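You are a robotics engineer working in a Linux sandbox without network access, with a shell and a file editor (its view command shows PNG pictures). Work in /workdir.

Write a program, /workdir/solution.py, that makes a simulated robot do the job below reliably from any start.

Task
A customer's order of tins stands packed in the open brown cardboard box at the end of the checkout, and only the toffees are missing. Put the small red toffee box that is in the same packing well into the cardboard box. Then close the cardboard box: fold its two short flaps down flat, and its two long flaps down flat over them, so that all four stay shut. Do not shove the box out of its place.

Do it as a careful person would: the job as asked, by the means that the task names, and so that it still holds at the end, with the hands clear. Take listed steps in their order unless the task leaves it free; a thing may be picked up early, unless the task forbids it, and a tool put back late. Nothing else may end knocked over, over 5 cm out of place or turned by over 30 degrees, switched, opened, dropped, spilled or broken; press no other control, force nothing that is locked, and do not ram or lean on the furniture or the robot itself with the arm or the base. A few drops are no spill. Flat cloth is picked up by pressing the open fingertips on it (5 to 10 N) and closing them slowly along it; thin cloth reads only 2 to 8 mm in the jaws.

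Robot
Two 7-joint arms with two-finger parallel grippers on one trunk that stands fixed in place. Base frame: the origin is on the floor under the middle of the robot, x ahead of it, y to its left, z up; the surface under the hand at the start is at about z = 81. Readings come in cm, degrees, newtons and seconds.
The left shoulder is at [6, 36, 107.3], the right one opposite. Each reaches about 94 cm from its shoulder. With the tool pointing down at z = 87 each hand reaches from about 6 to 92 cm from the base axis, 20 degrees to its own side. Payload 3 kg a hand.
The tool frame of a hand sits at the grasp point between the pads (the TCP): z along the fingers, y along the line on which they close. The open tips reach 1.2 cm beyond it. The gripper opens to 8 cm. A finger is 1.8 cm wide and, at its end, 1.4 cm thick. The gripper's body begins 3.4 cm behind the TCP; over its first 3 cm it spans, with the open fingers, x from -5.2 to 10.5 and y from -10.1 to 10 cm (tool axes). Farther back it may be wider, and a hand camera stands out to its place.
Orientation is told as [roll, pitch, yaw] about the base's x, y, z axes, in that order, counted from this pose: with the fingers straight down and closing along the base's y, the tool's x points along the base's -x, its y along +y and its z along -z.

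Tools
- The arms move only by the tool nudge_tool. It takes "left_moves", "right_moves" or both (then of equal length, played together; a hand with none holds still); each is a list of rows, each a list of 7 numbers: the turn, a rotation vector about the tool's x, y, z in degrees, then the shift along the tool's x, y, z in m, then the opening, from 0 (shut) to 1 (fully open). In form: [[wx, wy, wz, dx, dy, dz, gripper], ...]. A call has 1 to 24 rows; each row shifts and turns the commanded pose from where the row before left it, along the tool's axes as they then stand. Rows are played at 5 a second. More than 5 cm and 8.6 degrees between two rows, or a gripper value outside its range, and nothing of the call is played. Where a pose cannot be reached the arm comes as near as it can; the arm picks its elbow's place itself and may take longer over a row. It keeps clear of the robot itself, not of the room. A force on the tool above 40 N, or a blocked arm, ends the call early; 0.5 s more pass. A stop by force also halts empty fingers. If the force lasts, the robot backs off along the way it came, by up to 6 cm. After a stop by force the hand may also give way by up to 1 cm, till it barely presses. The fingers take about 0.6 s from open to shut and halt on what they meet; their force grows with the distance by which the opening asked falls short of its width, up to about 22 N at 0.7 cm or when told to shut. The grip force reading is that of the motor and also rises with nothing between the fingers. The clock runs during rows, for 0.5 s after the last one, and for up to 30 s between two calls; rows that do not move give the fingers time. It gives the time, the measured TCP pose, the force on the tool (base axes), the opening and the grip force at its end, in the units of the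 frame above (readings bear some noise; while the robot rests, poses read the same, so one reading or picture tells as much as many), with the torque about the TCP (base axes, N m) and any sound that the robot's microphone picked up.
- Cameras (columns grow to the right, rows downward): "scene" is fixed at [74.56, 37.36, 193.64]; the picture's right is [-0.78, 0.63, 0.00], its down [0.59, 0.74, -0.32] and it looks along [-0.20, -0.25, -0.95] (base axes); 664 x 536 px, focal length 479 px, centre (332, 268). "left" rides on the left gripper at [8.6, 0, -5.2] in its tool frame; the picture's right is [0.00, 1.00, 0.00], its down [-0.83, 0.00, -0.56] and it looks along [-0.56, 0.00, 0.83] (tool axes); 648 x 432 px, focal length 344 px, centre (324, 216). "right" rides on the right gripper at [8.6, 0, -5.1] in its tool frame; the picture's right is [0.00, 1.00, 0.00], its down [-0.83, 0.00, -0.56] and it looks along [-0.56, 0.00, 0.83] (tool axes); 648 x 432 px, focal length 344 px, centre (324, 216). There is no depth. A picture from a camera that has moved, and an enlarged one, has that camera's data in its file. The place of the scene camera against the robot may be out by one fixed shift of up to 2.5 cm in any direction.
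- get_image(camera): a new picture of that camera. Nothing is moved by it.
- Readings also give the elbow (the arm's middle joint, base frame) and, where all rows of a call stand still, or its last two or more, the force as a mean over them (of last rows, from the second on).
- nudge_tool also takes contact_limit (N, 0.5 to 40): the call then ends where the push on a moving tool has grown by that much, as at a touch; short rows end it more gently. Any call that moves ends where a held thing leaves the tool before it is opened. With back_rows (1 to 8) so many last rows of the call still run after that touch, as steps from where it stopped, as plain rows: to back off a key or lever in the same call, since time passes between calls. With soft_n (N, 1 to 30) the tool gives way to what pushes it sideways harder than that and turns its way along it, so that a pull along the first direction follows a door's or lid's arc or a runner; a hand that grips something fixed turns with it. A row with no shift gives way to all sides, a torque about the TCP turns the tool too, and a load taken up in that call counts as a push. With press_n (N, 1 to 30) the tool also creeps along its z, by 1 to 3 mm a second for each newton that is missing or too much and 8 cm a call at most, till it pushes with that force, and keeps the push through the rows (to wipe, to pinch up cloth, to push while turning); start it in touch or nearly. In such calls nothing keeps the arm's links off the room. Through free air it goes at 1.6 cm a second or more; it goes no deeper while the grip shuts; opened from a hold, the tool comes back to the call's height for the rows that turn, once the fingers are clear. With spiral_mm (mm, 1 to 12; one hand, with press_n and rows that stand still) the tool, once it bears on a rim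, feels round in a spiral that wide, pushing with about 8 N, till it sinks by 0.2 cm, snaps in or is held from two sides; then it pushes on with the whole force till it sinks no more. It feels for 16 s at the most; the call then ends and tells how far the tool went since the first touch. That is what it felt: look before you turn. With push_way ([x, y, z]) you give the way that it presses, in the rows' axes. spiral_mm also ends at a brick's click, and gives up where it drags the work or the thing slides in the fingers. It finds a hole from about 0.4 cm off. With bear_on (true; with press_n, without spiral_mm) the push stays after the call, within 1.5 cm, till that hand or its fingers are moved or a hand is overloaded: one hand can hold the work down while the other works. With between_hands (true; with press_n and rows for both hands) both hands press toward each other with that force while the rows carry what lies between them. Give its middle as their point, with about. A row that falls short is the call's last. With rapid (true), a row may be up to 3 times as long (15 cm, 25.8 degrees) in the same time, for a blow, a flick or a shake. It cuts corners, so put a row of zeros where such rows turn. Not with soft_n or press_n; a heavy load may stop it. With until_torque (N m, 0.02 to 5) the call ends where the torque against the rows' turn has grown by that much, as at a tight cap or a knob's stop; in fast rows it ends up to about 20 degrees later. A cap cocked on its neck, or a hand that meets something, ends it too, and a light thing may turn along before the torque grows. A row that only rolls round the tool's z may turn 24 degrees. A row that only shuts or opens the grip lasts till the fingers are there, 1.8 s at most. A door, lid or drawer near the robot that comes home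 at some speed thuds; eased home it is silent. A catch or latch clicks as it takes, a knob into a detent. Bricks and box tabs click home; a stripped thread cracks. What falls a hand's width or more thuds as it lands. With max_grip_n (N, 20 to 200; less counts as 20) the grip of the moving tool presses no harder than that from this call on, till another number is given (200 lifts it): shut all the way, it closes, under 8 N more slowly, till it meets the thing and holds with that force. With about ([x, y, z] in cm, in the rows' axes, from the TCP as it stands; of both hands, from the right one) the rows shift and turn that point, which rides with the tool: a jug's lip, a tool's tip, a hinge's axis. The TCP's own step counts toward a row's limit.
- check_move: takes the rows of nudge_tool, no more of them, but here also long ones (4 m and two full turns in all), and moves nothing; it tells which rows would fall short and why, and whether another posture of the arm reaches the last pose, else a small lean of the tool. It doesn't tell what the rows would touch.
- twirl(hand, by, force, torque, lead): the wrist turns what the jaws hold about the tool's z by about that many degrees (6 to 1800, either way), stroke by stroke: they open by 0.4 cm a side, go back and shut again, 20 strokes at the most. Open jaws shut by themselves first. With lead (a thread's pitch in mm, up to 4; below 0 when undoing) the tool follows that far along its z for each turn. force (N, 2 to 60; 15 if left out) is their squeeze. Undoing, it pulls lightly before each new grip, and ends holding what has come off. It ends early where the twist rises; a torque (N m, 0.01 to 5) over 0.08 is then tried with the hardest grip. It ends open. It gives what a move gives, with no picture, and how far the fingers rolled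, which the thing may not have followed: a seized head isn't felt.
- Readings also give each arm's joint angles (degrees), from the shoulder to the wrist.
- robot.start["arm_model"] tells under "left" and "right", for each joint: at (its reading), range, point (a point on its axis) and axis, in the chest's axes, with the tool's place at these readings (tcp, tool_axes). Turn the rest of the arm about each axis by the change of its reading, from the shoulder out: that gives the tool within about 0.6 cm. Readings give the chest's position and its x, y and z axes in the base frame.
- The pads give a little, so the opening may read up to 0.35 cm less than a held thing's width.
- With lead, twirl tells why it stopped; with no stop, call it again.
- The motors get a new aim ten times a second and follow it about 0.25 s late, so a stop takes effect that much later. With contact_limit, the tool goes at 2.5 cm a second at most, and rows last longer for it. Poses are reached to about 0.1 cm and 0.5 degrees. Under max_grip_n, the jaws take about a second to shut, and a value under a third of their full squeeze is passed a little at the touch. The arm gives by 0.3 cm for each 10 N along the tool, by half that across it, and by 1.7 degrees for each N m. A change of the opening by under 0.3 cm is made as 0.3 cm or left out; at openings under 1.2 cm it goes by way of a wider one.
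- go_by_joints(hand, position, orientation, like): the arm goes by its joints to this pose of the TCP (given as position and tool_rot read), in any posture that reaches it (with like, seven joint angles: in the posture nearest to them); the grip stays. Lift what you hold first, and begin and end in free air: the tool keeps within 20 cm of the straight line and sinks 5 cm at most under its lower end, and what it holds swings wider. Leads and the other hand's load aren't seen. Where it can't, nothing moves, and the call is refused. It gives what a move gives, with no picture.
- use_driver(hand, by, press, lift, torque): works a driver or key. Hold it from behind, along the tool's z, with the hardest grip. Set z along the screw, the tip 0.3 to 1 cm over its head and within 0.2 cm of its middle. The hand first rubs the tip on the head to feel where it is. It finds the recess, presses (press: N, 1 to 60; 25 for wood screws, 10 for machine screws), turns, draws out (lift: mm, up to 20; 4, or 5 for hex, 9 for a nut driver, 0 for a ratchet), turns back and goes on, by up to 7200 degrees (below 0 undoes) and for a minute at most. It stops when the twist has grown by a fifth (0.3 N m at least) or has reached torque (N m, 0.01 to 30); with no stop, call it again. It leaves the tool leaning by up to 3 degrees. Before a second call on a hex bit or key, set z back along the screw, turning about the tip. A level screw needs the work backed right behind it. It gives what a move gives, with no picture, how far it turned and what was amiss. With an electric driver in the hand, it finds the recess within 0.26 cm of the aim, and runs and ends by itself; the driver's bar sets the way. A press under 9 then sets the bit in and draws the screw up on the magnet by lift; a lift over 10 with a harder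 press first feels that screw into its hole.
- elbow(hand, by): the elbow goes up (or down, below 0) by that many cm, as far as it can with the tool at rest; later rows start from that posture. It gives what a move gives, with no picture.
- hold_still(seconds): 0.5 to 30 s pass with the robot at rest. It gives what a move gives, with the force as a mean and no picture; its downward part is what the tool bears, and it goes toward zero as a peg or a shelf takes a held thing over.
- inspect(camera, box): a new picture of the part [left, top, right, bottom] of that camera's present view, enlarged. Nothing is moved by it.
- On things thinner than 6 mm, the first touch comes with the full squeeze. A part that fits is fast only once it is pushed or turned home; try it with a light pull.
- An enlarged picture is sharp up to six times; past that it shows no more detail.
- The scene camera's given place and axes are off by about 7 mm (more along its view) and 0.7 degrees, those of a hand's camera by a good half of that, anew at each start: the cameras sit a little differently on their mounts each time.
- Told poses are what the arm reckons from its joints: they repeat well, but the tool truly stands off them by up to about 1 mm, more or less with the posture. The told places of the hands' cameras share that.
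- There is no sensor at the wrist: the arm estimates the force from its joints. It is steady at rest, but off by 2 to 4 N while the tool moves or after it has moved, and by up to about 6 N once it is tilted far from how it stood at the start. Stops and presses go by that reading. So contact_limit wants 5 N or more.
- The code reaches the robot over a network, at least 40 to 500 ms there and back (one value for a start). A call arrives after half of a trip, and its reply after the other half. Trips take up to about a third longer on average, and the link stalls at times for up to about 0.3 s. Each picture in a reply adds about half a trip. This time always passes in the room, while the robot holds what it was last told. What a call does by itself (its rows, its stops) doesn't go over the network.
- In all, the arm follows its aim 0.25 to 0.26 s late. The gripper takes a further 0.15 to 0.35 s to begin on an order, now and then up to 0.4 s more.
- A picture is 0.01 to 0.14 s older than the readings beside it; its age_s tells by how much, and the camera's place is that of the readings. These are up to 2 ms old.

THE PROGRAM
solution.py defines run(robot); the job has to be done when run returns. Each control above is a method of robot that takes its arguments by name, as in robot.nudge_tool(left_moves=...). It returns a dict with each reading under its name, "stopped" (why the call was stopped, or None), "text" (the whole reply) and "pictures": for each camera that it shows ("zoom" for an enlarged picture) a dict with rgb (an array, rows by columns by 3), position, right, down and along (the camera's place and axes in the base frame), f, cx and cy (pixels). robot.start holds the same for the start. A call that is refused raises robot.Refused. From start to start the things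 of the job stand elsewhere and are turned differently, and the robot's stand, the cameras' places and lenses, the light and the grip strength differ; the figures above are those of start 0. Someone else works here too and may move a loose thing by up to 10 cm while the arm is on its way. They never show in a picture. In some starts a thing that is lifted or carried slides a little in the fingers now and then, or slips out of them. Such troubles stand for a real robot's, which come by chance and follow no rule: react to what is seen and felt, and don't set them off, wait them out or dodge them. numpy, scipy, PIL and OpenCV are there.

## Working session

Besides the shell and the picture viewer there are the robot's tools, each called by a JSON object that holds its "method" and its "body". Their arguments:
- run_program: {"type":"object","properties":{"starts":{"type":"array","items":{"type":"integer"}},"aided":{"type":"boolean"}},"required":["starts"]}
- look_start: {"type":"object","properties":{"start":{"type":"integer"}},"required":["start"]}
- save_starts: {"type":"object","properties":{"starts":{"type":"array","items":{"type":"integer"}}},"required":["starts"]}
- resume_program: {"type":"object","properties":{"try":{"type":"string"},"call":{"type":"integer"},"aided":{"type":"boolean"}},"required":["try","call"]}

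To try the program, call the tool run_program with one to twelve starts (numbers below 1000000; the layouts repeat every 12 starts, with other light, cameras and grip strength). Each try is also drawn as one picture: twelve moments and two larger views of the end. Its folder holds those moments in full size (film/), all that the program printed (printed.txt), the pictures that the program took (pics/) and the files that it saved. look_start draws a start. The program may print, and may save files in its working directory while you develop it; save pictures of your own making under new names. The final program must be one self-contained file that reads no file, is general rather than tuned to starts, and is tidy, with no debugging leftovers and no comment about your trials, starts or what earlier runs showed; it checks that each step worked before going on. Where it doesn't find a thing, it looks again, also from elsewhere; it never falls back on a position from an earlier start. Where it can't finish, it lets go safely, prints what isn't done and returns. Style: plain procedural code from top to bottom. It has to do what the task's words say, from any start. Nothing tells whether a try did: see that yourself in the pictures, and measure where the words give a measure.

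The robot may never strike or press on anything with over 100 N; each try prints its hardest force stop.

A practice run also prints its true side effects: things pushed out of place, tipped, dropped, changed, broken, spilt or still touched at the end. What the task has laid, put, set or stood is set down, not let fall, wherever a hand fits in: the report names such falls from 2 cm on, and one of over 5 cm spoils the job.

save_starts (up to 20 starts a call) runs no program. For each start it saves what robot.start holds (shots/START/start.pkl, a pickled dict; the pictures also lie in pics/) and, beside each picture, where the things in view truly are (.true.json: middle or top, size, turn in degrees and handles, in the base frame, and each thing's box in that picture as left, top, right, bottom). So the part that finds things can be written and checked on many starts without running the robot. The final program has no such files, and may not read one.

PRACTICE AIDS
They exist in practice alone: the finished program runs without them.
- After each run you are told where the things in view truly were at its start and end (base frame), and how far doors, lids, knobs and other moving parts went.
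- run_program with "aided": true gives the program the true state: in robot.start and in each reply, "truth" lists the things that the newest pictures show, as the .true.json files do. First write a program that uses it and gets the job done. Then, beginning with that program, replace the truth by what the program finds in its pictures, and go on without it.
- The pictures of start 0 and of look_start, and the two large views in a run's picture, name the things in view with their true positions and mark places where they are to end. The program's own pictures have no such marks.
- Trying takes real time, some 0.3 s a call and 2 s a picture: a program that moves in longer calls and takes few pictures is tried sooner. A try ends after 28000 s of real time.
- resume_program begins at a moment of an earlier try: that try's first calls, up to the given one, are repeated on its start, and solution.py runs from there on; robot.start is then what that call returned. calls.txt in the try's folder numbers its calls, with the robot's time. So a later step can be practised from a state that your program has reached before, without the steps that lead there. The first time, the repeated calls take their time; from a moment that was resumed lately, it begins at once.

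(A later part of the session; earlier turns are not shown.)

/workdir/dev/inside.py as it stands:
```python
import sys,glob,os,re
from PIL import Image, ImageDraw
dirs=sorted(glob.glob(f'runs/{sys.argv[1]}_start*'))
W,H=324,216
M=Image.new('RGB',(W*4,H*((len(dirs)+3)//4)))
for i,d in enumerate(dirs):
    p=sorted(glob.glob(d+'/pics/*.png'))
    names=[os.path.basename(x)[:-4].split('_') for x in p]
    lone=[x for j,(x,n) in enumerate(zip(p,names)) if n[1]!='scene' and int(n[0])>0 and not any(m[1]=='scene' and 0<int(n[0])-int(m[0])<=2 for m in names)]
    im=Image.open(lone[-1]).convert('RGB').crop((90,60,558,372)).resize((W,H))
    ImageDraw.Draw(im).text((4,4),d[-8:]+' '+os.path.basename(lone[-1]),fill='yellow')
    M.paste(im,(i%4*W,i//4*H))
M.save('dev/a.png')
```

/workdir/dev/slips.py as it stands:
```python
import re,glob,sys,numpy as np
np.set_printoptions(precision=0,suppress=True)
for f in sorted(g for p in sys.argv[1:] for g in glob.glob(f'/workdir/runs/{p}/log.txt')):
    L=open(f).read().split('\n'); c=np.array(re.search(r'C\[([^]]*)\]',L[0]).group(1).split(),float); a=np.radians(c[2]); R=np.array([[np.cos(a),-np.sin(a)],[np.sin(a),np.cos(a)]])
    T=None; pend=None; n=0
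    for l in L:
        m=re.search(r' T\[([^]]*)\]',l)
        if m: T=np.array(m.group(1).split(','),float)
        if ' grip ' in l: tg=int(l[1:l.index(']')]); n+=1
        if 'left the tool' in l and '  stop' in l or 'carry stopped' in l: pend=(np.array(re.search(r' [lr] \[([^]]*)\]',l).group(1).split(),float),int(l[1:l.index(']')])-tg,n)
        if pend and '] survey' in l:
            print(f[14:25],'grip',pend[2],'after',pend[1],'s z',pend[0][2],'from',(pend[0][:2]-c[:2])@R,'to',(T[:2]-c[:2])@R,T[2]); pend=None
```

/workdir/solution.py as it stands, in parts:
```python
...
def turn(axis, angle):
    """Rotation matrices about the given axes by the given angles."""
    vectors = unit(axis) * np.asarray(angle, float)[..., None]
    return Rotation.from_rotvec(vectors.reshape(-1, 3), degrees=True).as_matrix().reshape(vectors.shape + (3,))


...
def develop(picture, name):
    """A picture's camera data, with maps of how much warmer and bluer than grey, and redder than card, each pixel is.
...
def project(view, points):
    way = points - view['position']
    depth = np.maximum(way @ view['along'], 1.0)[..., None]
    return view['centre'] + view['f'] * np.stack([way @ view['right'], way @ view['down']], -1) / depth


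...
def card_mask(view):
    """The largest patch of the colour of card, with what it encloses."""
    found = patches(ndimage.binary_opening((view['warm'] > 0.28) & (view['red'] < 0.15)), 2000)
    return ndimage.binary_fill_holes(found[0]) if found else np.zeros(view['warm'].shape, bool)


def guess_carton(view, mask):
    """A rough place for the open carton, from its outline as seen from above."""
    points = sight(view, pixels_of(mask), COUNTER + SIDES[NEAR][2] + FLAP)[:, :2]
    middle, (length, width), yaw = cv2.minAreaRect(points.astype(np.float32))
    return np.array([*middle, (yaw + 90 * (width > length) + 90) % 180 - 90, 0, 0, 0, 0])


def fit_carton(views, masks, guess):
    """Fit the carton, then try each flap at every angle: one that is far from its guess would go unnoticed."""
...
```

View /workdir/dev/a.png

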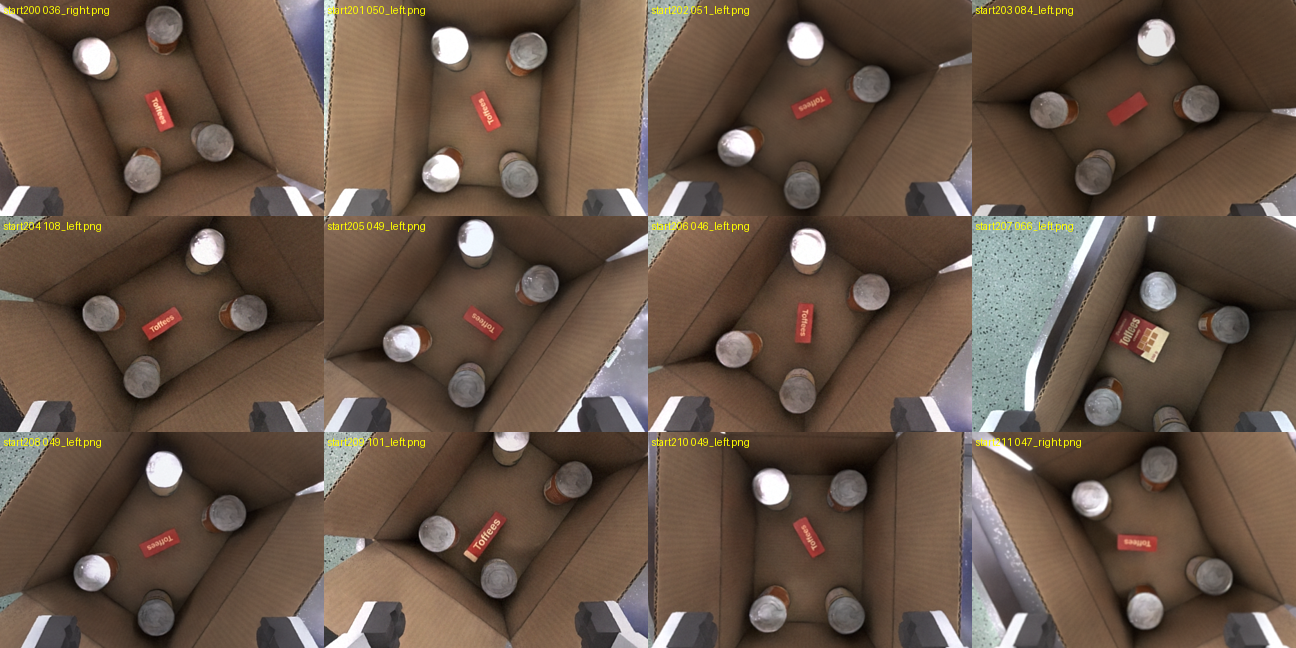

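{"method": "run_program", "body": {"starts": [3012,3013,3014,3015,3016,3017,3018,3019,3020,3021,3022,3023]}}

```text
start 3012: the program ran to its end; ended at 222 s after 72 calls; force stops 0; side effects: none; picture: runs/039_start3012/film.png
truly, at the start (base frame, cm): toffee box middle [62.0, 2.0, 87.0], turned 153.0 degrees; cardboard box middle [66.1, 27.3, 92.3], turned 2.0 degrees; sixth cardboard box right flap middle [85.4, 28.0, 110.6], turned to 5.0 degrees (shut -90.0, open 60.0); sixth cardboard box left flap middle [46.6, 26.6, 110.5], turned to 7.0 degrees (shut -90.0, open 60.0); sixth cardboard box front flap middle [66.7, 12.9, 111.0], turned to 6.0 degrees (shut -90.0, open 60.0); sixth cardboard box back flap middle [65.6, 41.5, 111.0], turned to 4.0 degrees (shut -90.0, open 60.0)
truly, at the end (base frame, cm): cardboard box middle [66.1, 27.3, 92.3], turned 2.0 degrees; sixth cardboard box right flap middle [78.0, 27.8, 103.7], turned to -90.0 degrees (shut -90.0, open 60.0); sixth cardboard box left flap middle [54.3, 26.9, 103.7], turned to -90.0 degrees (shut -90.0, open 60.0); sixth cardboard box front flap middle [66.4, 20.4, 104.2], turned to -90.0 degrees (shut -90.0, open 60.0); sixth cardboard box back flap middle [65.9, 34.2, 104.2], turned to -90.0 degrees (shut -90.0, open 60.0)
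truly, parts that move: sixth cardboard box right flap turns from -90 (shut) to 60 (open) degrees: 5 at the start, -90 to 5 on the way, -90 at the end; sixth cardboard box left flap turns from -90 (shut) to 60 (open) degrees: 7 at the start, -90 to 7 on the way, -90 at the end; sixth cardboard box front flap turns from -90 (shut) to 60 (open) degrees: 6 at the start, -90 to 6.1 on the way, -90 at the end; sixth cardboard box back flap turns from -90 (shut) to 60 (open) degrees: 4 at the start, -90 to 4.1 on the way, -90 at the end
The toffee box is packed and the carton is shut.

start 3013: the program ran to its end; ended at 236 s after 84 calls; force stops 0; side effects: none; picture: runs/039_start3013/film.png
truly, at the start (base frame, cm): toffee box middle [59.4, -15.5, 87.0], turned 165.0 degrees; cardboard box middle [67.4, 9.1, 92.3], turned -5.0 degrees; sixth cardboard box right flap middle [86.6, 7.4, 110.6], turned to 5.0 degrees (shut -90.0, open 60.0); sixth cardboard box left flap middle [47.9, 10.9, 110.5], turned to 7.0 degrees (shut -90.0, open 60.0); sixth cardboard box front flap middle [66.1, -5.2, 111.0], turned to 6.0 degrees (shut -90.0, open 60.0); sixth cardboard box back flap middle [68.7, 23.2, 111.0], turned to 4.0 degrees (shut -90.0, open 60.0); bean tin middle [55.2, 18.2, 87.1], turned -5.0 degrees
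truly, at the end (base frame, cm): toffee box middle [67.5, 9.6, 87.6], turned -5.0 degrees; cardboard box middle [67.4, 9.1, 92.3], turned -5.0 degrees; sixth cardboard box right flap middle [79.2, 8.1, 103.7], turned to -90.0 degrees (shut -90.0, open 60.0); sixth cardboard box left flap middle [55.6, 10.2, 103.7], turned to -90.0 degrees (shut -90.0, open 60.0); sixth cardboard box front flap middle [66.8, 2.2, 104.2], turned to -90.0 degrees (shut -90.0, open 60.0); sixth cardboard box back flap middle [68.0, 16.0, 104.2], turned to -90.0 degrees (shut -90.0, open 60.0)
truly, parts that move: sixth cardboard box right flap turns from -90 (shut) to 60 (open) degrees: 5 at the start, -90 to 5 on the way, -90 at the end; sixth cardboard box left flap turns from -90 (shut) to 60 (open) degrees: 7 at the start, -90 to 36.5 on the way, -90 at the end; sixth cardboard box front flap turns from -90 (shut) to 60 (open) degrees: 6 at the start, -90 to 6.1 on the way, -90 at the end; sixth cardboard box back flap turns from -90 (shut) to 60 (open) degrees: 4 at the start, -90 to 4.1 on the way, -90 at the end
The toffee box is packed and the carton is shut.

start 3014: the program ran to its end; ended at 266 s after 99 calls; force stops 0; side effects: none; picture: runs/039_start3014/film.png
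truly, at the start (base frame, cm): toffee box middle [60.1, -19.3, 87.0], turned -44.0 degrees; cardboard box middle [65.7, 14.3, 92.3], turned -5.0 degrees; sixth cardboard box right flap middle [84.9, 12.6, 110.6], turned to 5.0 degrees (shut -90.0, open 60.0); sixth cardboard box left flap middle [46.2, 16.1, 110.5], turned to 7.0 degrees (shut -90.0, open 60.0); sixth cardboard box front flap middle [64.4, 0.0, 111.0], turned to 6.0 degrees (shut -90.0, open 60.0); sixth cardboard box back flap middle [67.0, 28.5, 111.0], turned to 4.0 degrees (shut -90.0, open 60.0)
truly, at the end (base frame, cm): cardboard box middle [65.7, 14.3, 92.3], turned -5.0 degrees; sixth cardboard box right flap middle [77.5, 13.2, 103.7], turned to -90.0 degrees (shut -90.0, open 60.0); sixth cardboard box left flap middle [53.9, 15.4, 103.7], turned to -90.0 degrees (shut -90.0, open 60.0); sixth cardboard box front flap middle [65.0, 7.5, 104.2], turned to -90.0 degrees (shut -90.0, open 60.0); sixth cardboard box back flap middle [66.3, 21.2, 104.2], turned to -90.0 degrees (shut -90.0, open 60.0)
truly, parts that move: sixth cardboard box right flap turns from -90 (shut) to 60 (open) degrees: 5 at the start, -90 to 5 on the way, -90 at the end; sixth cardboard box left flap turns from -90 (shut) to 60 (open) degrees: 7 at the start, -90 to 7 on the way, -90 at the end; sixth cardboard box front flap turns from -90 (shut) to 60 (open) degrees: 6 at the start, -90 to 6.1 on the way, -90 at the end; sixth cardboard box back flap turns from -90 (shut) to 60 (open) degrees: 4 at the start, -90 to 4.1 on the way, -90 at the end; lane eight printer lid turns from 0 (shut) to 105 (open) degrees: -0 at the start, -0 to -0 on the way, -0 at the end
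The left hand has missed or lost the toffee box.
The toffee box is packed and the carton is shut.

start 3015: the program ran to its end; ended at 215 s after 73 calls; force stops 0; side effects: none; picture: runs/039_start3015/film.png
truly, at the start (base frame, cm): toffee box middle [54.3, -14.0, 87.0], turned -101.0 degrees; cardboard box middle [67.6, 16.7, 92.3], turned 5.0 degrees; sixth cardboard box right flap middle [86.8, 18.4, 110.6], turned to 5.0 degrees (shut -90.0, open 60.0); sixth cardboard box left flap middle [48.1, 15.0, 110.5], turned to 7.0 degrees (shut -90.0, open 60.0); sixth cardboard box front flap middle [68.8, 2.4, 111.0], turned to 6.0 degrees (shut -90.0, open 60.0); sixth cardboard box back flap middle [66.4, 30.8, 111.0], turned to 4.0 degrees (shut -90.0, open 60.0)
truly, at the end (base frame, cm): toffee box middle [67.2, 16.8, 87.6], turned 34.0 degrees; cardboard box middle [67.6, 16.7, 92.3], turned 5.0 degrees; sixth cardboard box right flap middle [79.4, 17.7, 103.7], turned to -90.0 degrees (shut -90.0, open 60.0); sixth cardboard box left flap middle [55.8, 15.7, 103.7], turned to -90.0 degrees (shut -90.0, open 60.0); sixth cardboard box front flap middle [68.2, 9.8, 104.2], turned to -90.0 degrees (shut -90.0, open 60.0); sixth cardboard box back flap middle [67.0, 23.6, 104.2], turned to -90.0 degrees (shut -90.0, open 60.0)
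truly, parts that move: sixth cardboard box right flap turns from -90 (shut) to 60 (open) degrees: 5 at the start, -90 to 5 on the way, -90 at the end; sixth cardboard box left flap turns from -90 (shut) to 60 (open) degrees: 7 at the start, -90 to 7 on the way, -90 at the end; sixth cardboard box front flap turns from -90 (shut) to 60 (open) degrees: 6 at the start, -90 to 6.1 on the way, -90 at the end; sixth cardboard box back flap turns from -90 (shut) to 60 (open) degrees: 4 at the start, -90 to 4.1 on the way, -90 at the end
The toffee box is packed and the carton is shut.

start 3016: the program ran to its end; ended at 242 s after 77 calls; force stops 0; side effects: none; picture: runs/039_start3016/film.png
truly, at the start (base frame, cm): toffee box middle [61.4, -20.3, 87.0], turned -179.0 degrees; cardboard box middle [70.9, 18.1, 92.3], turned -4.0 degrees; sixth cardboard box right flap middle [90.1, 16.6, 110.6], turned to 5.0 degrees (shut -90.0, open 60.0); sixth cardboard box left flap middle [51.4, 19.5, 110.5], turned to 7.0 degrees (shut -90.0, open 60.0); sixth cardboard box front flap middle [69.8, 3.7, 111.0], turned to 6.0 degrees (shut -90.0, open 60.0); sixth cardboard box back flap middle [71.9, 32.2, 111.0], turned to 4.0 degrees (shut -90.0, open 60.0)
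truly, at the end (base frame, cm): toffee box middle [71.5, 18.7, 87.6], turned 176.0 degrees; cardboard box middle [70.9, 18.1, 92.3], turned -4.0 degrees; sixth cardboard box right flap middle [82.7, 17.2, 103.7], turned to -90.0 degrees (shut -90.0, open 60.0); sixth cardboard box left flap middle [59.1, 18.9, 103.7], turned to -90.0 degrees (shut -90.0, open 60.0); sixth cardboard box front flap middle [70.4, 11.2, 104.2], turned to -90.0 degrees (shut -90.0, open 60.0); sixth cardboard box back flap middle [71.4, 25.0, 104.2], turned to -90.0 degrees (shut -90.0, open 60.0)
truly, parts that move: sixth cardboard box right flap turns from -90 (shut) to 60 (open) degrees: 5 at the start, -90 to 5 on the way, -90 at the end; sixth cardboard box left flap turns from -90 (shut) to 60 (open) degrees: 7 at the start, -90 to 36.4 on the way, -90 at the end; sixth cardboard box front flap turns from -90 (shut) to 60 (open) degrees: 6 at the start, -90 to 6.1 on the way, -90 at the end; sixth cardboard box back flap turns from -90 (shut) to 60 (open) degrees: 4 at the start, -90 to 4.1 on the way, -90 at the end
The toffee box is packed and the carton is shut.

start 3017: the program ran to its end; ended at 272 s after 96 calls; force stops 0; side effects: none; picture: runs/039_start3017/film.png
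truly, at the start (base frame, cm): toffee box middle [48.0, -13.0, 87.0], turned -112.0 degrees; cardboard box middle [70.4, 6.6, 92.3], turned -7.0 degrees; sixth cardboard box right flap middle [89.5, 4.3, 110.6], turned to 5.0 degrees (shut -90.0, open 60.0); sixth cardboard box left flap middle [51.0, 8.9, 110.5], turned to 7.0 degrees (shut -90.0, open 60.0); sixth cardboard box front flap middle [68.7, -7.7, 111.0], turned to 6.0 degrees (shut -90.0, open 60.0); sixth cardboard box back flap middle [72.0, 20.7, 111.0], turned to 4.0 degrees (shut -90.0, open 60.0)
truly, at the end (base frame, cm): cardboard box middle [70.4, 6.6, 92.3], turned -7.0 degrees; sixth cardboard box right flap middle [82.1, 5.2, 103.7], turned to -90.0 degrees (shut -90.0, open 60.0); sixth cardboard box left flap middle [58.6, 8.0, 103.7], turned to -90.0 degrees (shut -90.0, open 60.0); sixth cardboard box front flap middle [69.6, -0.3, 104.2], turned to -90.0 degrees (shut -90.0, open 60.0); sixth cardboard box back flap middle [71.2, 13.4, 104.2], turned to -90.0 degrees (shut -90.0, open 60.0)
truly, parts that move: sixth cardboard box right flap turns from -90 (shut) to 60 (open) degrees: 5 at the start, -90 to 5 on the way, -90 at the end; sixth cardboard box left flap turns from -90 (shut) to 60 (open) degrees: 7 at the start, -90 to 37.6 on the way, -90 at the end; sixth cardboard box front flap turns from -90 (shut) to 60 (open) degrees: 6 at the start, -90 to 6.1 on the way, -90 at the end; sixth cardboard box back flap turns from -90 (shut) to 60 (open) degrees: 4 at the start, -90 to 4.1 on the way, -90 at the end
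The left hand has missed or lost the toffee box.
The left hand has missed or lost the toffee box.
The toffee box is packed and the carton is shut.

start 3018: the program ran to its end; ended at 251 s after 77 calls; force stops 0; side effects: none; picture: runs/039_start3018/film.png
truly, at the start (base frame, cm): toffee box middle [55.6, -32.9, 87.0], turned 102.0 degrees; cardboard box middle [64.0, 1.6, 92.3], turned -1.0 degrees; sixth cardboard box right flap middle [83.3, 1.2, 110.6], turned to 5.0 degrees (shut -90.0, open 60.0); sixth cardboard box left flap middle [44.5, 2.1, 110.5], turned to 7.0 degrees (shut -90.0, open 60.0); sixth cardboard box front flap middle [63.6, -12.8, 111.0], turned to 6.0 degrees (shut -90.0, open 60.0); sixth cardboard box back flap middle [64.3, 15.8, 111.0], turned to 4.0 degrees (shut -90.0, open 60.0); folded carrier middle [51.2, -53.3, 108.9], turned -2.0 degrees; folded carrier middle [51.1, -55.2, 108.9], turned -1.0 degrees; folded carrier middle [51.1, -57.1, 108.9], turned -1.0 degrees; folded carrier middle [51.0, -59.0, 108.9], turned -1.0 degrees
truly, at the end (base frame, cm): cardboard box middle [64.0, 1.6, 92.3], turned -1.0 degrees; sixth cardboard box right flap middle [75.8, 1.4, 103.7], turned to -90.0 degrees (shut -90.0, open 60.0); sixth cardboard box left flap middle [52.1, 1.9, 103.7], turned to -90.0 degrees (shut -90.0, open 60.0); sixth cardboard box front flap middle [63.8, -5.3, 104.2], turned to -90.0 degrees (shut -90.0, open 60.0); sixth cardboard box back flap middle [64.2, 8.5, 104.2], turned to -90.0 degrees (shut -90.0, open 60.0)
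truly, parts that move: sixth cardboard box right flap turns from -90 (shut) to 60 (open) degrees: 5 at the start, -90 to 5 on the way, -90 at the end; sixth cardboard box left flap turns from -90 (shut) to 60 (open) degrees: 7 at the start, -90 to 35.1 on the way, -90 at the end; sixth cardboard box front flap turns from -90 (shut) to 60 (open) degrees: 6 at the start, -90 to 6.1 on the way, -90 at the end; sixth cardboard box back flap turns from -90 (shut) to 60 (open) degrees: 4 at the start, -90 to 4.1 on the way, -90 at the end
The toffee box is packed and the carton is shut.

start 3019: the program ran to its end; ended at 277 s after 97 calls; force stops 0; side effects: none; picture: runs/039_start3019/film.png
truly, at the start (base frame, cm): toffee box middle [43.3, -30.5, 87.0], turned 120.0 degrees; cardboard box middle [64.3, -4.4, 92.3], turned -4.0 degrees; sixth cardboard box right flap middle [83.6, -5.8, 110.6], turned to 5.0 degrees (shut -90.0, open 60.0); sixth cardboard box left flap middle [44.8, -3.0, 110.5], turned to 7.0 degrees (shut -90.0, open 60.0); sixth cardboard box front flap middle [63.3, -18.8, 111.0], turned to 6.0 degrees (shut -90.0, open 60.0); sixth cardboard box back flap middle [65.3, 9.7, 111.0], turned to 4.0 degrees (shut -90.0, open 60.0); folded carrier middle [49.1, -56.2, 108.9], turned -4.0 degrees
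truly, at the end (base frame, cm): toffee box middle [64.6, -4.4, 85.6], turned 16.0 degrees; cardboard box middle [64.3, -4.4, 92.3], turned -4.0 degrees; sixth cardboard box right flap middle [76.1, -5.2, 103.7], turned to -90.0 degrees (shut -90.0, open 60.0); sixth cardboard box left flap middle [52.5, -3.6, 103.7], turned to -90.0 degrees (shut -90.0, open 60.0); sixth cardboard box front flap middle [63.8, -11.3, 104.2], turned to -90.0 degrees (shut -90.0, open 60.0); sixth cardboard box back flap middle [64.8, 2.5, 104.2], turned to -90.0 degrees (shut -90.0, open 60.0)
truly, parts that move: sixth cardboard box right flap turns from -90 (shut) to 60 (open) degrees: 5 at the start, -90 to 5 on the way, -90 at the end; sixth cardboard box left flap turns from -90 (shut) to 60 (open) degrees: 7 at the start, -90 to 36.5 on the way, -90 at the end; sixth cardboard box front flap turns from -90 (shut) to 60 (open) degrees: 6 at the start, -90 to 6.1 on the way, -90 at the end; sixth cardboard box back flap turns from -90 (shut) to 60 (open) degrees: 4 at the start, -90 to 4.1 on the way, -90 at the end
The right hand has missed or lost the toffee box.
The toffee box is packed and the carton is shut.

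start 3020: the program ran to its end; ended at 211 s after 69 calls; force stops 0; side effects: none; picture: runs/039_start3020/film.png
truly, at the start (base frame, cm): toffee box middle [42.5, -30.1, 87.0], turned 41.0 degrees; cardboard box middle [63.7, -10.2, 92.3], turned -7.0 degrees; sixth cardboard box right flap middle [82.8, -12.5, 110.6], turned to 5.0 degrees (shut -90.0, open 60.0); sixth cardboard box left flap middle [44.3, -7.9, 110.5], turned to 7.0 degrees (shut -90.0, open 60.0); sixth cardboard box front flap middle [62.0, -24.5, 111.0], turned to 6.0 degrees (shut -90.0, open 60.0); sixth cardboard box back flap middle [65.4, 3.9, 111.0], turned to 4.0 degrees (shut -90.0, open 60.0); folded carrier middle [46.3, -59.1, 108.9], turned -7.0 degrees
truly, at the end (base frame, cm): cardboard box middle [63.7, -10.2, 92.3], turned -7.0 degrees; sixth cardboard box right flap middle [75.5, -11.6, 103.7], turned to -90.0 degrees (shut -90.0, open 60.0); sixth cardboard box left flap middle [51.9, -8.8, 103.7], turned to -90.0 degrees (shut -90.0, open 60.0); sixth cardboard box front flap middle [62.9, -17.0, 104.2], turned to -90.0 degrees (shut -90.0, open 60.0); sixth cardboard box back flap middle [64.5, -3.3, 104.2], turned to -90.0 degrees (shut -90.0, open 60.0)
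truly, parts that move: sixth cardboard box right flap turns from -90 (shut) to 60 (open) degrees: 5 at the start, -90 to 5 on the way, -90 at the end; sixth cardboard box left flap turns from -90 (shut) to 60 (open) degrees: 7 at the start, -90 to 7 on the way, -90 at the end; sixth cardboard box front flap turns from -90 (shut) to 60 (open) degrees: 6 at the start, -90 to 6.1 on the way, -90 at the end; sixth cardboard box back flap turns from -90 (shut) to 60 (open) degrees: 4 at the start, -90 to 4.1 on the way, -90 at the end
The toffee box is packed and the carton is shut.

start 3021: the program ran to its end; ended at 257 s after 88 calls; force stops 0; side effects: none; picture: runs/039_start3021/film.png
truly, at the start (base frame, cm): toffee box middle [65.7, -21.2, 87.0], turned 109.0 degrees; cardboard box middle [72.7, 1.0, 92.3], turned -4.0 degrees; sixth cardboard box right flap middle [92.0, -0.3, 110.6], turned to 5.0 degrees (shut -90.0, open 60.0); sixth cardboard box left flap middle [53.2, 2.3, 110.5], turned to 7.0 degrees (shut -90.0, open 60.0); sixth cardboard box front flap middle [71.7, -13.4, 111.0], turned to 6.0 degrees (shut -90.0, open 60.0); sixth cardboard box back flap middle [73.7, 15.2, 111.0], turned to 4.0 degrees (shut -90.0, open 60.0)
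truly, at the end (base frame, cm): cardboard box middle [72.7, 1.0, 92.3], turned -4.0 degrees; sixth cardboard box right flap middle [84.5, 0.2, 103.7], turned to -90.0 degrees (shut -90.0, open 60.0); sixth cardboard box left flap middle [60.9, 1.8, 103.7], turned to -90.0 degrees (shut -90.0, open 60.0); sixth cardboard box front flap middle [72.3, -5.9, 104.2], turned to -90.0 degrees (shut -90.0, open 60.0); sixth cardboard box back flap middle [73.2, 7.9, 104.2], turned to -90.0 degrees (shut -90.0, open 60.0)
truly, parts that move: sixth cardboard box right flap turns from -90 (shut) to 60 (open) degrees: 5 at the start, -90 to 5 on the way, -90 at the end; sixth cardboard box left flap turns from -90 (shut) to 60 (open) degrees: 7 at the start, -90 to 55 on the way, -90 at the end; sixth cardboard box front flap turns from -90 (shut) to 60 (open) degrees: 6 at the start, -90 to 35.8 on the way, -90 at the end; sixth cardboard box back flap turns from -90 (shut) to 60 (open) degrees: 4 at the start, -90 to 4.1 on the way, -90 at the end; lane eight printer lid turns from 0 (shut) to 105 (open) degrees: -0 at the start, -0 to -0 on the way, -0 at the end
The right hand has missed or lost the toffee box.
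The toffee box is packed and the carton is shut.

start 3022: the program ran to its end; ended at 232 s after 80 calls; force stops 0; side effects: none; picture: runs/039_start3022/film.png
truly, at the start (base frame, cm): toffee box middle [50.6, -16.0, 87.0], turned 128.0 degrees; cardboard box middle [68.6, 16.6, 92.3], turned -3.0 degrees; sixth cardboard box right flap middle [87.9, 15.6, 110.6], turned to 5.0 degrees (shut -90.0, open 60.0); sixth cardboard box left flap middle [49.1, 17.6, 110.5], turned to 7.0 degrees (shut -90.0, open 60.0); sixth cardboard box front flap middle [67.9, 2.2, 111.0], turned to 6.0 degrees (shut -90.0, open 60.0); sixth cardboard box back flap middle [69.3, 30.8, 111.0], turned to 4.0 degrees (shut -90.0, open 60.0)
truly, at the end (base frame, cm): toffee box middle [71.5, 16.5, 87.6], turned 147.0 degrees; cardboard box middle [68.6, 16.6, 92.3], turned -3.0 degrees; sixth cardboard box right flap middle [80.4, 16.0, 103.7], turned to -90.0 degrees (shut -90.0, open 60.0); sixth cardboard box left flap middle [56.8, 17.2, 103.7], turned to -90.0 degrees (shut -90.0, open 60.0); sixth cardboard box front flap middle [68.3, 9.7, 104.2], turned to -90.0 degrees (shut -90.0, open 60.0); sixth cardboard box back flap middle [68.9, 23.5, 104.2], turned to -90.0 degrees (shut -90.0, open 60.0)
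truly, parts that move: sixth cardboard box right flap turns from -90 (shut) to 60 (open) degrees: 5 at the start, -90 to 5 on the way, -90 at the end; sixth cardboard box left flap turns from -90 (shut) to 60 (open) degrees: 7 at the start, -90 to 37.4 on the way, -90 at the end; sixth cardboard box front flap turns from -90 (shut) to 60 (open) degrees: 6 at the start, -90 to 6.1 on the way, -90 at the end; sixth cardboard box back flap turns from -90 (shut) to 60 (open) degrees: 4 at the start, -90 to 4.1 on the way, -90 at the end
The toffee box is packed and the carton is shut.

start 3023: the program ran to its end; ended at 201 s after 71 calls; force stops 0; side effects: none; picture: runs/039_start3023/film.png
truly, at the start (base frame, cm): toffee box middle [53.6, -6.8, 87.0], turned 109.0 degrees; cardboard box middle [67.5, 23.0, 92.3], turned 4.0 degrees; sixth cardboard box right flap middle [86.7, 24.3, 110.6], turned to 5.0 degrees (shut -90.0, open 60.0); sixth cardboard box left flap middle [48.0, 21.6, 110.5], turned to 7.0 degrees (shut -90.0, open 60.0); sixth cardboard box front flap middle [68.4, 8.6, 111.0], turned to 6.0 degrees (shut -90.0, open 60.0); sixth cardboard box back flap middle [66.5, 37.1, 111.0], turned to 4.0 degrees (shut -90.0, open 60.0)
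truly, at the end (base frame, cm): cardboard box middle [67.5, 23.0, 92.3], turned 4.0 degrees; sixth cardboard box right flap middle [79.3, 23.8, 103.7], turned to -90.0 degrees (shut -90.0, open 60.0); sixth cardboard box left flap middle [55.6, 22.2, 103.7], turned to -90.0 degrees (shut -90.0, open 60.0); sixth cardboard box front flap middle [67.9, 16.1, 104.2], turned to -90.0 degrees (shut -90.0, open 60.0); sixth cardboard box back flap middle [67.0, 29.9, 104.2], turned to -90.0 degrees (shut -90.0, open 60.0)
truly, parts that move: sixth cardboard box right flap turns from -90 (shut) to 60 (open) degrees: 5 at the start, -90 to 5 on the way, -90 at the end; sixth cardboard box left flap turns from -90 (shut) to 60 (open) degrees: 7 at the start, -90 to 7 on the way, -90 at the end; sixth cardboard box front flap turns from -90 (shut) to 60 (open) degrees: 6 at the start, -90 to 6.1 on the way, -90 at the end; sixth cardboard box back flap turns from -90 (shut) to 60 (open) degrees: 4 at the start, -90 to 4.1 on the way, -90 at the end
The toffee box is packed and the carton is shut.
```

```bash
cd /workdir && python dev/inside.py 039; for s in 3014 3017 3019 3021; do echo == $s; awk 'NR>8 && NR<62{printf "%s:%s:%s ", $1,$2,substr($4,1,2)} END{print ""}' runs/039_start$s/calls.txt | cut -c1-800; done; python dev/slips.py '0*' 2>/dev/null | head -30; for r in $(ls runs | cut -c1-3 | sort -u); do n=$(cat runs/${r}_*/log.txt 2>/dev/null | grep -c ' grip '); m=$(cat runs/${r}_*/log.txt 2>/dev/null | grep -c '  stop.*left the tool'); echo -n "$r:$n/$m "; done
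```

```text
== 3014
9:17.9:go 10:30.7:nu 11:30.9:ge 12:35.2:nu 13:37.3:nu 14:40.5:nu 15:42.3:nu 16:45.0:nu 17:47.6:nu 18:49.9:nu 19:54.0:go 20:54.2:ge 21:54.5:ge 22:54.7:ge 23:58.1:go 24:58.2:ge 25:61.2:go 26:66.1:go 27:68.8:go 28:81.6:nu 29:81.8:ge 30:86.2:nu 31:88.3:nu 32:91.5:nu 33:93.3:nu 34:98.2:nu 35:100.4:go 36:101.9:go 37:103.5:go 38:105.1:go 39:106.8:go 40:108.3:go 41:110.4:go 42:126.6:nu 43:129.9:nu 44:131.7:nu 45:135.1:nu 46:138.0:go 47:138.2:ge 48:138.4:ge 49:138.6:ge 50:140.5:nu 51:143.6:go 52:143.7:ge 53:146.3:go 54:150.4:go 55:165.7:nu 56:168.8:nu 57:171.4:nu 58:174.5:go 59:174.6:ge 60:174.8:ge 61:175.1:ge 
== 3017
9:17.1:go 10:25.8:nu 11:27.1:nu 12:29.7:nu 13:32.1:go 14:32.2:ge 15:32.4:ge 16:32.7:ge 17:39.2:go 18:52.1:nu 19:52.2:ge 20:56.6:nu 21:58.6:nu 22:61.8:nu 23:63.7:nu 24:65.1:nu 25:69.1:nu 26:71.1:nu 27:75.5:go 28:75.7:ge 29:75.9:ge 30:76.1:ge 31:78.9:go 32:79.0:ge 33:81.2:go 34:86.2:go 35:99.1:nu 36:99.2:ge 37:103.6:nu 38:105.7:nu 39:109.1:nu 40:110.9:nu 41:115.7:nu 42:117.8:go 43:119.5:go 44:129.9:nu 45:132.3:nu 46:135.2:go 47:135.3:ge 48:135.5:ge 49:135.8:ge 50:138.2:nu 51:141.8:go 52:141.9:ge 53:145.1:go 54:149.0:go 55:168.2:nu 56:171.4:nu 57:174.2:nu 58:177.1:go 59:177.2:ge 60:177.4:ge 61:177.7:ge 
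== 3019
9:18.7:go 10:28.0:nu 11:29.2:nu 12:31.8:nu 13:34.0:go 14:34.0:ge 15:34.1:ge 16:34.3:ge 17:38.1:go 18:50.9:nu 19:50.9:ge 20:55.2:nu 21:57.2:nu 22:59.3:nu 23:61.1:nu 24:65.3:nu 25:66.5:nu 26:68.4:nu 27:70.6:go 28:70.6:ge 29:70.8:ge 30:70.9:ge 31:73.3:go 32:73.4:ge 33:75.1:go 34:79.9:go 35:93.9:nu 36:93.9:ge 37:98.5:nu 38:101.1:nu 39:103.0:nu 40:104.8:nu 41:110.2:nu 42:111.2:nu 43:115.6:go 44:131.3:nu 45:133.8:nu 46:137.2:nu 47:138.9:nu 48:144.3:nu 49:145.7:nu 50:148.4:go 51:148.4:ge 52:148.6:ge 53:148.7:ge 54:150.7:nu 55:153.4:go 56:153.5:ge 57:155.9:go 58:158.7:go 59:176.8:nu 60:179.7:nu 61:182.3:nu 
== 3021
9:20.9:go 10:31.8:nu 11:33.2:nu 12:35.9:nu 13:38.2:go 14:38.5:ge 15:38.8:ge 16:39.2:ge 17:44.1:go 18:57.0:nu 19:57.2:ge 20:61.8:nu 21:64.8:nu 22:66.9:nu 23:68.9:nu 24:73.8:nu 25:76.7:go 26:79.2:go 27:83.6:nu 28:85.0:nu 29:88.0:go 30:88.2:ge 31:88.6:ge 32:89.0:ge 33:91.6:nu 34:96.2:go 35:96.4:ge 36:100.8:go 37:104.0:go 38:119.6:nu 39:125.6:nu 40:129.2:nu 41:132.0:nu 42:135.0:go 43:135.2:ge 44:135.6:ge 45:136.0:ge 46:139.5:go 47:147.9:nu 48:149.3:nu 49:151.2:nu 50:154.0:go 51:154.2:ge 52:154.6:ge 53:155.0:ge 54:157.9:go 55:159.9:go 56:174.8:nu 57:176.9:nu 58:180.5:nu 59:183.2:nu 60:186.3:go 61:186.6:ge 
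011_start49 grip 1 after 2 s z 101.5 from [ -6. -27.] to [ -7. -26.] 87.0
027_start45 grip 1 after 54 s z 103.9 from [ 0. -0.] to [ 0. -0.] 87.6
029_start50 grip 1 after 7 s z 132.9 from [ -2. -37.] to [ 11. -44.] 85.0
029_start52 grip 2 after 4 s z 102.3 from [ -7. -33.] to [ -7. -33.] 85.0
029_start54 grip 1 after 3 s z 98.7 from [ -8. -36.] to [ -9. -35.] 87.0
029_start56 grip 1 after 6 s z 133.0 from [-18. -26.] to [-24. -23.] 82.6
032_start50 grip 1 after 6 s z 122.1 from [ -2. -32.] to [ 11. -30.] 83.9
032_start54 grip 2 after 4 s z 93.0 from [ -7. -30.] to [ -6. -30.] 82.6
032_start56 grip 1 after 4 s z 104.0 from [-18. -24.] to [-12. -28.] 82.6
032_start56 grip 2 after 49 s z 114.7 from [1. 0.] to [ 1. -0.] 87.6
032_start60 grip 1 after 4 s z 107.7 from [ -5. -28.] to [ -9. -35.] 82.6
032_start66 grip 1 after 8 s z 130.0 from [ -8. -32.] to [  6. -45.] 82.6
032_start66 grip 2 after 4 s z 89.0 from [ -7. -31.] to [ -8. -33.] 82.6
032_start66 grip 4 after 5 s z 105.4 from [ -7. -31.] to [ -7. -31.] 82.5
032_start66 grip 5 after 3 s z 96.5 from [ -7. -31.] to [ -7. -31.] 82.5
032_start68 grip 1 after 3 s z 100.5 from [-19. -23.] to [-18. -23.] 87.0
032_start68 grip 2 after 3 s z 99.4 from [-18. -23.] to [-17. -23.] 87.0
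032_start68 grip 3 after 5 s z 110.7 from [-17. -25.] to [ -9. -27.] 82.6
032_start68 grip 4 after 8 s z 128.3 from [ -7. -30.] to [ -7. -30.] 82.6
032_start69 grip 2 after 6 s z 128.9 from [ -5. -24.] to [-12. -26.] 82.6
032_start69 grip 3 after 55 s z 96.0 from [-3.  1.] to [-3.  1.] 87.6
002:0/0 003:0/0 004:0/0 006:0/0 007:0/0 008:0/0 009:0/0 011:2/1 012:12/0 013:0/0 014:0/0 015:0/0 016:0/0 017:0/0 018:0/0 019:11/0 020:0/0 021:0/0 022:0/0 023:0/0 024:11/0 025:0/0 026:0/0 027:1/1 028:0/0 029:25/4 030:0/0 031:0/0 032:28/15 033:3/0 034:13/1 037:1/0 038:0/0 039:0/0 
```

View /workdir/dev/a.png

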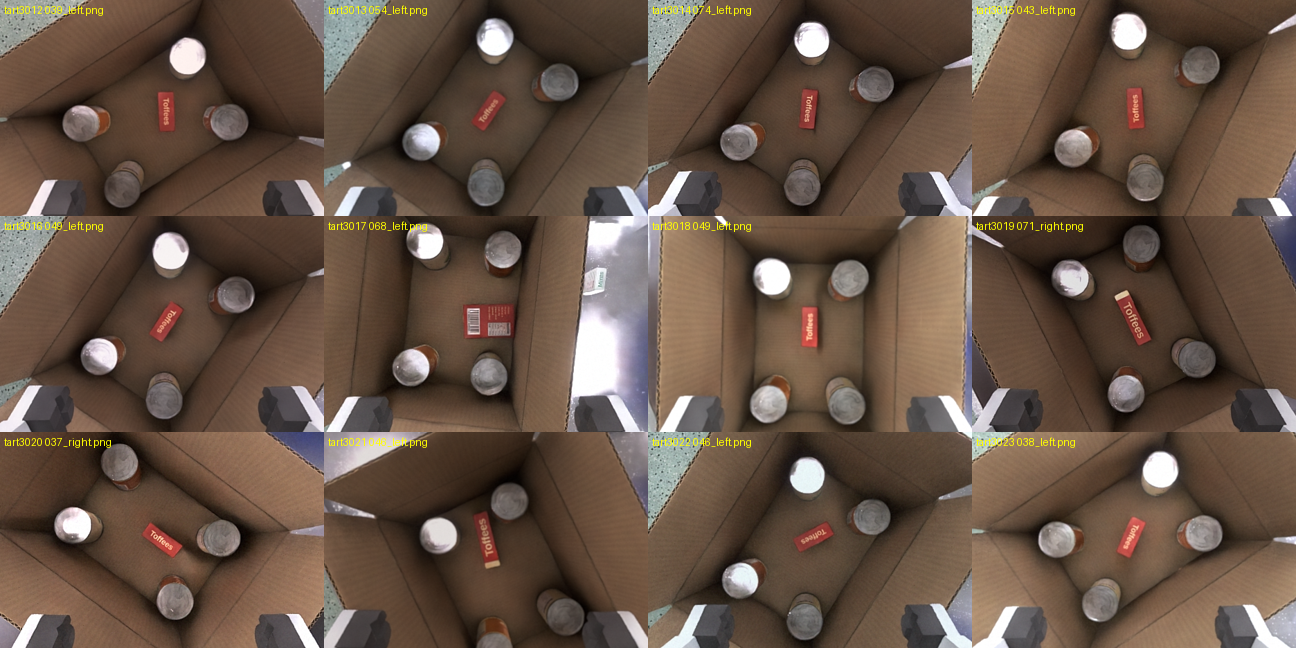

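```bash
cd /workdir && grep -h '\]  set [lr]' runs/0{12,19,24,29,32,33,34}_*/log.txt | grep -v 'left the tool' | sed 's/.*\[\([^]]*\)\]$/\1/' | awk '{printf "%s ", $3}'; echo; ls runs | grep -E '^(012|019|024)' | tr '\n' ' '; echo; grep -h -A4 ' grip ' runs/032_start68/log.txt | cut -c1-210 | head -24
```

```text
0.2 3. 0.1 0. -0.1 0. -0. 0.1 0.1 0.1 0. 0. -0. 0.2 1.9 0.1 -0. 0.1 0.3 0.1 0. 1.2 -0.4 1.1 0.2 1. -0.1 0. -0. 0. -0. 0.1 0. 0. 0. 0. 0. -0. -0.2 -0.1 0. -0. 
012_start48 012_start49 012_start50 012_start51 012_start52 012_start53 012_start54 012_start55 012_start56 012_start57 012_start58 012_start59 019_start45 024_start45 
[59]  grip r [ 42.8 -29.8  91. ] F[ 0.9 -2.  -1. ] w3.15
[61]  up r [ 42.7 -29.7  94. ] F[ 1.2 -1.9 -4.4] w3.13 T[42.4, -30.0, 90.0] y41.0 t0
[62]   stop r [ 42.5 -31.  100.5] F[ 1.5  0.2 -2.9] w2.67 T[43.3, -30.6, 87.0] y44.0 t0 STOP:stopped in row 5 (right hand): the held thing left the tool;
[66]  lifted r [ 42.3 -33.1 133.1] F[ 1.4 -0.2 -1. ] w0.0
[70] survey [63.8 -9.6 -6.6 35.3  6.1  6.7  4.7] 0.9
--
[105]  grip r [ 43.6 -30.1  91. ] F[-1.1 -0.7  1.3] w3.15 T[43.2, -30.5, 87.0] y45.0 t0
[107]  up r [ 43.6 -30.1  94. ] F[ 1.  -1.4 -3. ] w3.15 T[43.2, -30.5, 90.0] y45.0 t0
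[108]   stop r [ 43.4 -31.2  99.4] F[-0.2 -1.5 -0.1] w1.33 T[44.1, -30.8, 87.0] y47.0 t0 STOP:stopped in row 4 (right hand): the held thing left the tool;
[112]  lifted r [ 43.  -33.5 133. ] F[ 1.7 -1.1 -0.3] w0.0
[117] survey [63.8 -9.6 -6.6 35.5  6.   6.7  4.7] 0.91
--
[151]  grip r [ 44.4 -30.4  91. ] F[ 0.9 -1.   0.1] w3.13
[153]  up r [ 44.4 -30.4  94. ] F[ 1.2 -0.3 -2.3] w3.13 T[44.1, -30.8, 90.0] y46.0 t0
[156]   stop r [ 43.8 -33.  110.7] F[ 0.6 -1.  -1.5] w2.07 T[51.9, -36.3, 82.6] y53.0 t90 STOP:stopped in row 12 (right hand): the held thing left the tool heard=thud
[158]  lifted r [ 43.9 -33.8 133. ] F[ 1.5 -2.1 -1.1] w0.0
[162] survey [63.9 -9.6 -6.6 35.5  6.1  6.8  4.7] 0.91
--
[328]  grip r [ 53.4 -38.6  82.8] F[ 0.3 -0.8  0.5] w7.84
[331]  up r [ 53.4 -38.6  85.8] F[ 0.5 -0.9 -2.4] w7.8
[336]   stop r [ 53.2 -39.  128.3] F[ 2.1 -0.4  0.3] w6.35 T[53.4, -39.2, 82.6] y53.0 t90 STOP:stopped in row 24 (right hand): the held thing left the tool heard=thud, thud
[337]  lifted r [ 53.1 -39.2 132.9] F[ 1.1 -1.  -0.1] w3.84
[337]  meet score=2.7 room=12.7 score=2.7 room=13.6
```

View /workdir/runs/039_start3019/film.png

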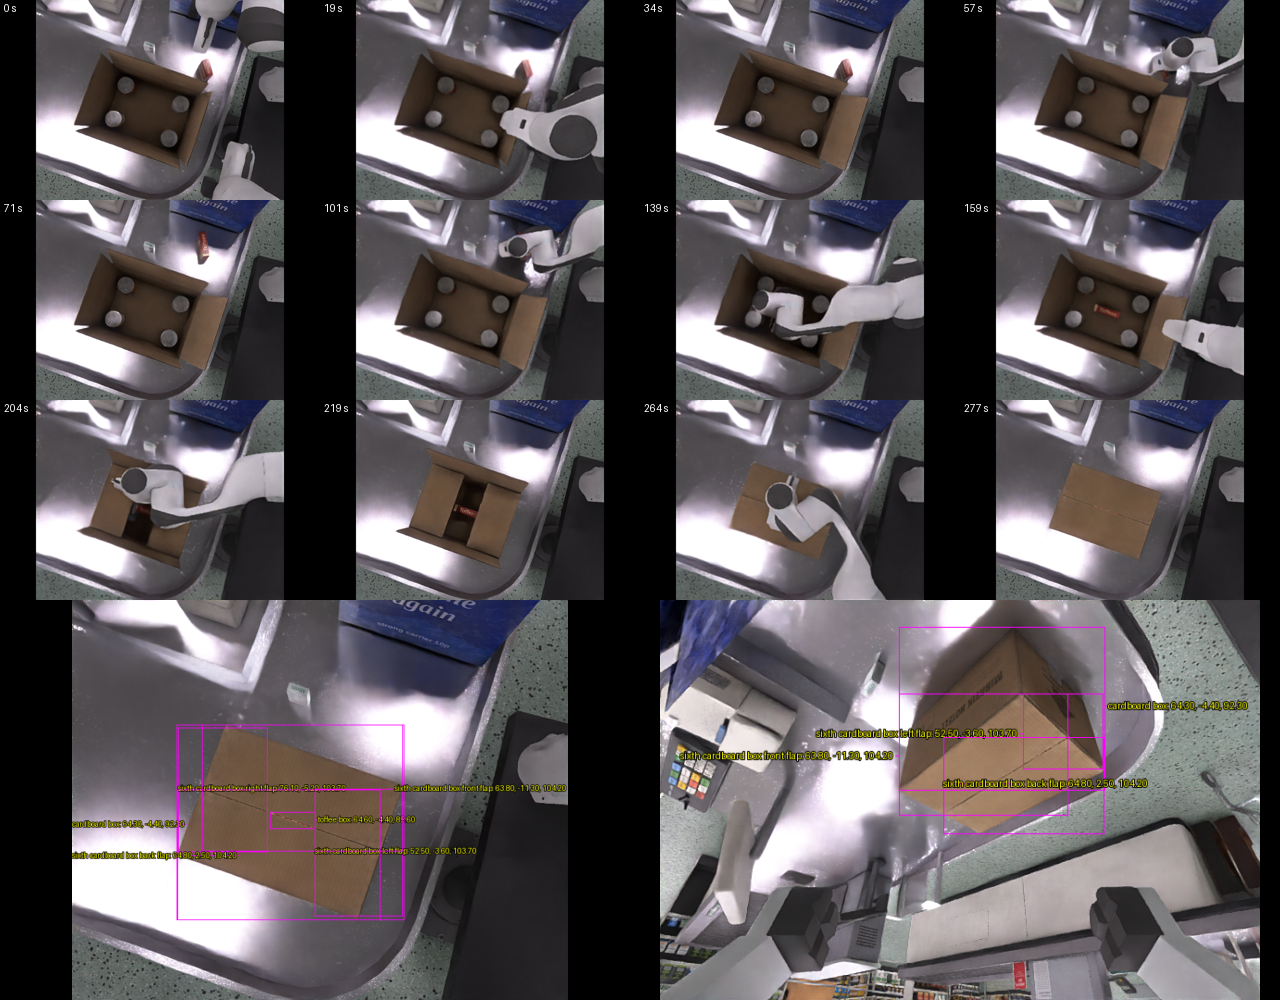

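```bash
cd /workdir && cat > dev/t32.py <<'E'
import sys,glob,json,re; sys.path.insert(0,'/workdir')
import numpy as np, cv2
from PIL import Image
import solution as S
def load(p):
    j=json.load(open(p[:-4]+'.json')); return j
print(load('runs/039_start3012/pics/003_scene.png'))
E
python dev/t32.py; sed -n 1,30p dev/ds.py; ls runs/034_start100
```

```text
{'position': [73.85, 28.27, 193.44], 'right': [-0.3703, 0.9289, 0.0], 'down': [0.9099, 0.3627, -0.2014], 'along': [-0.187, -0.0746, -0.9795], 'f': 518.6, 'cx': 332.0, 'cy': 268.0, 'age_s': 0.028}
import glob,pickle,sys,time
sys.path.insert(0,'dev')
for f in ('a_head','b_arm','d_plan'): exec(open(f'/workdir/dev/parts/{f}.py').read())
np.set_printoptions(precision=2, suppress=True, linewidth=180)
def keeps(tag='survey',runs='0*'):
    for f in sorted(glob.glob(f'/workdir/runs/{runs}/keep_*_{tag}.pkl')):
        k=pickle.load(open(f,'rb')); k['name']=f.split('/')[-2]+'/'+f.split('/')[-1][5:7]; yield k
def sheet(ims,cols,scale=1,name='dev/a.png',size=(432,648)):
    out=[]
    for im in ims:
        if im.ndim==2: im=np.dstack([im]*3)
        im=im.astype(np.uint8); s=min(size[0]/im.shape[0],size[1]/im.shape[1])
        im=cv2.resize(im,None,fx=s,fy=s,interpolation=cv2.INTER_AREA); c=np.zeros(size+(3,),np.uint8); c[:im.shape[0],:im.shape[1]]=im[:size[0],:size[1]]; out.append(c)
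    while len(out)%cols: out.append(0*out[0])
    S=np.vstack([np.hstack(out[i:i+cols]) for i in range(0,len(out),cols)])
    cv2.imwrite(name,cv2.resize(S[...,::-1],None,fx=scale,fy=scale,interpolation=cv2.INTER_AREA))
calls.txt
film
film.png
keep_01_survey.pkl
keep_02_peer.pkl
keep_03_survey.pkl
keep_04_near.pkl
keep_05_survey.pkl
keep_06_survey.pkl
keep_07_survey.pkl
keep_08_survey.pkl
keep_09_survey.pkl
keep_10_survey.pkl
log.txt
pics
printed.txt
solution.py
```

```bash
cd /workdir && cat > dev/t32.py <<'E'
import sys,glob,pickle; sys.path.insert(0,'/workdir')
import numpy as np, cv2
import solution as S
ims=[]
for d in sorted(glob.glob('runs/034_start*')):
    k=pickle.load(open(d+'/keep_01_survey.pkl','rb'))
    views=[S.develop(k['pictures'][n],n) for n in ('scene','left','right')]
    masks=[S.card_mask(v) for v in views]
    c,sh,share=S.fit_carton(views,masks,S.guess_carton(views[0],masks[0]))
    v={**views[0],'position':views[0]['position']+sh[0]}
    X,Y=np.meshgrid(np.arange(30,-30,-0.2),np.arange(0,-60,-0.2),indexing='ij')
    P=np.dstack([X,Y,0*X])@S.turn(S.UP,c[2]).T+np.r_[c[:2],84]
    im=cv2.remap(k['pictures']['scene']['rgb'],np.float32(S.project(v,P)),None,cv2.INTER_LINEAR).copy()
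    for g in range(0,300,50):
        for h in range(0,300,50): cv2.circle(im,(g,h),1,(0,0,255),-1)
    cv2.circle(im,(int(30.7*5),37*5),4,(255,0,255),1)
    cv2.putText(im,str(int(d[-3:])%12),(4,14),0,0.5,(255,255,0))
    ims.append(im)
cv2.imwrite('dev/a.png',np.vstack([np.hstack(ims[i:i+4]) for i in (0,4,8)])[...,::-1])
E
python dev/t32.py
```

```text
(no output)
```

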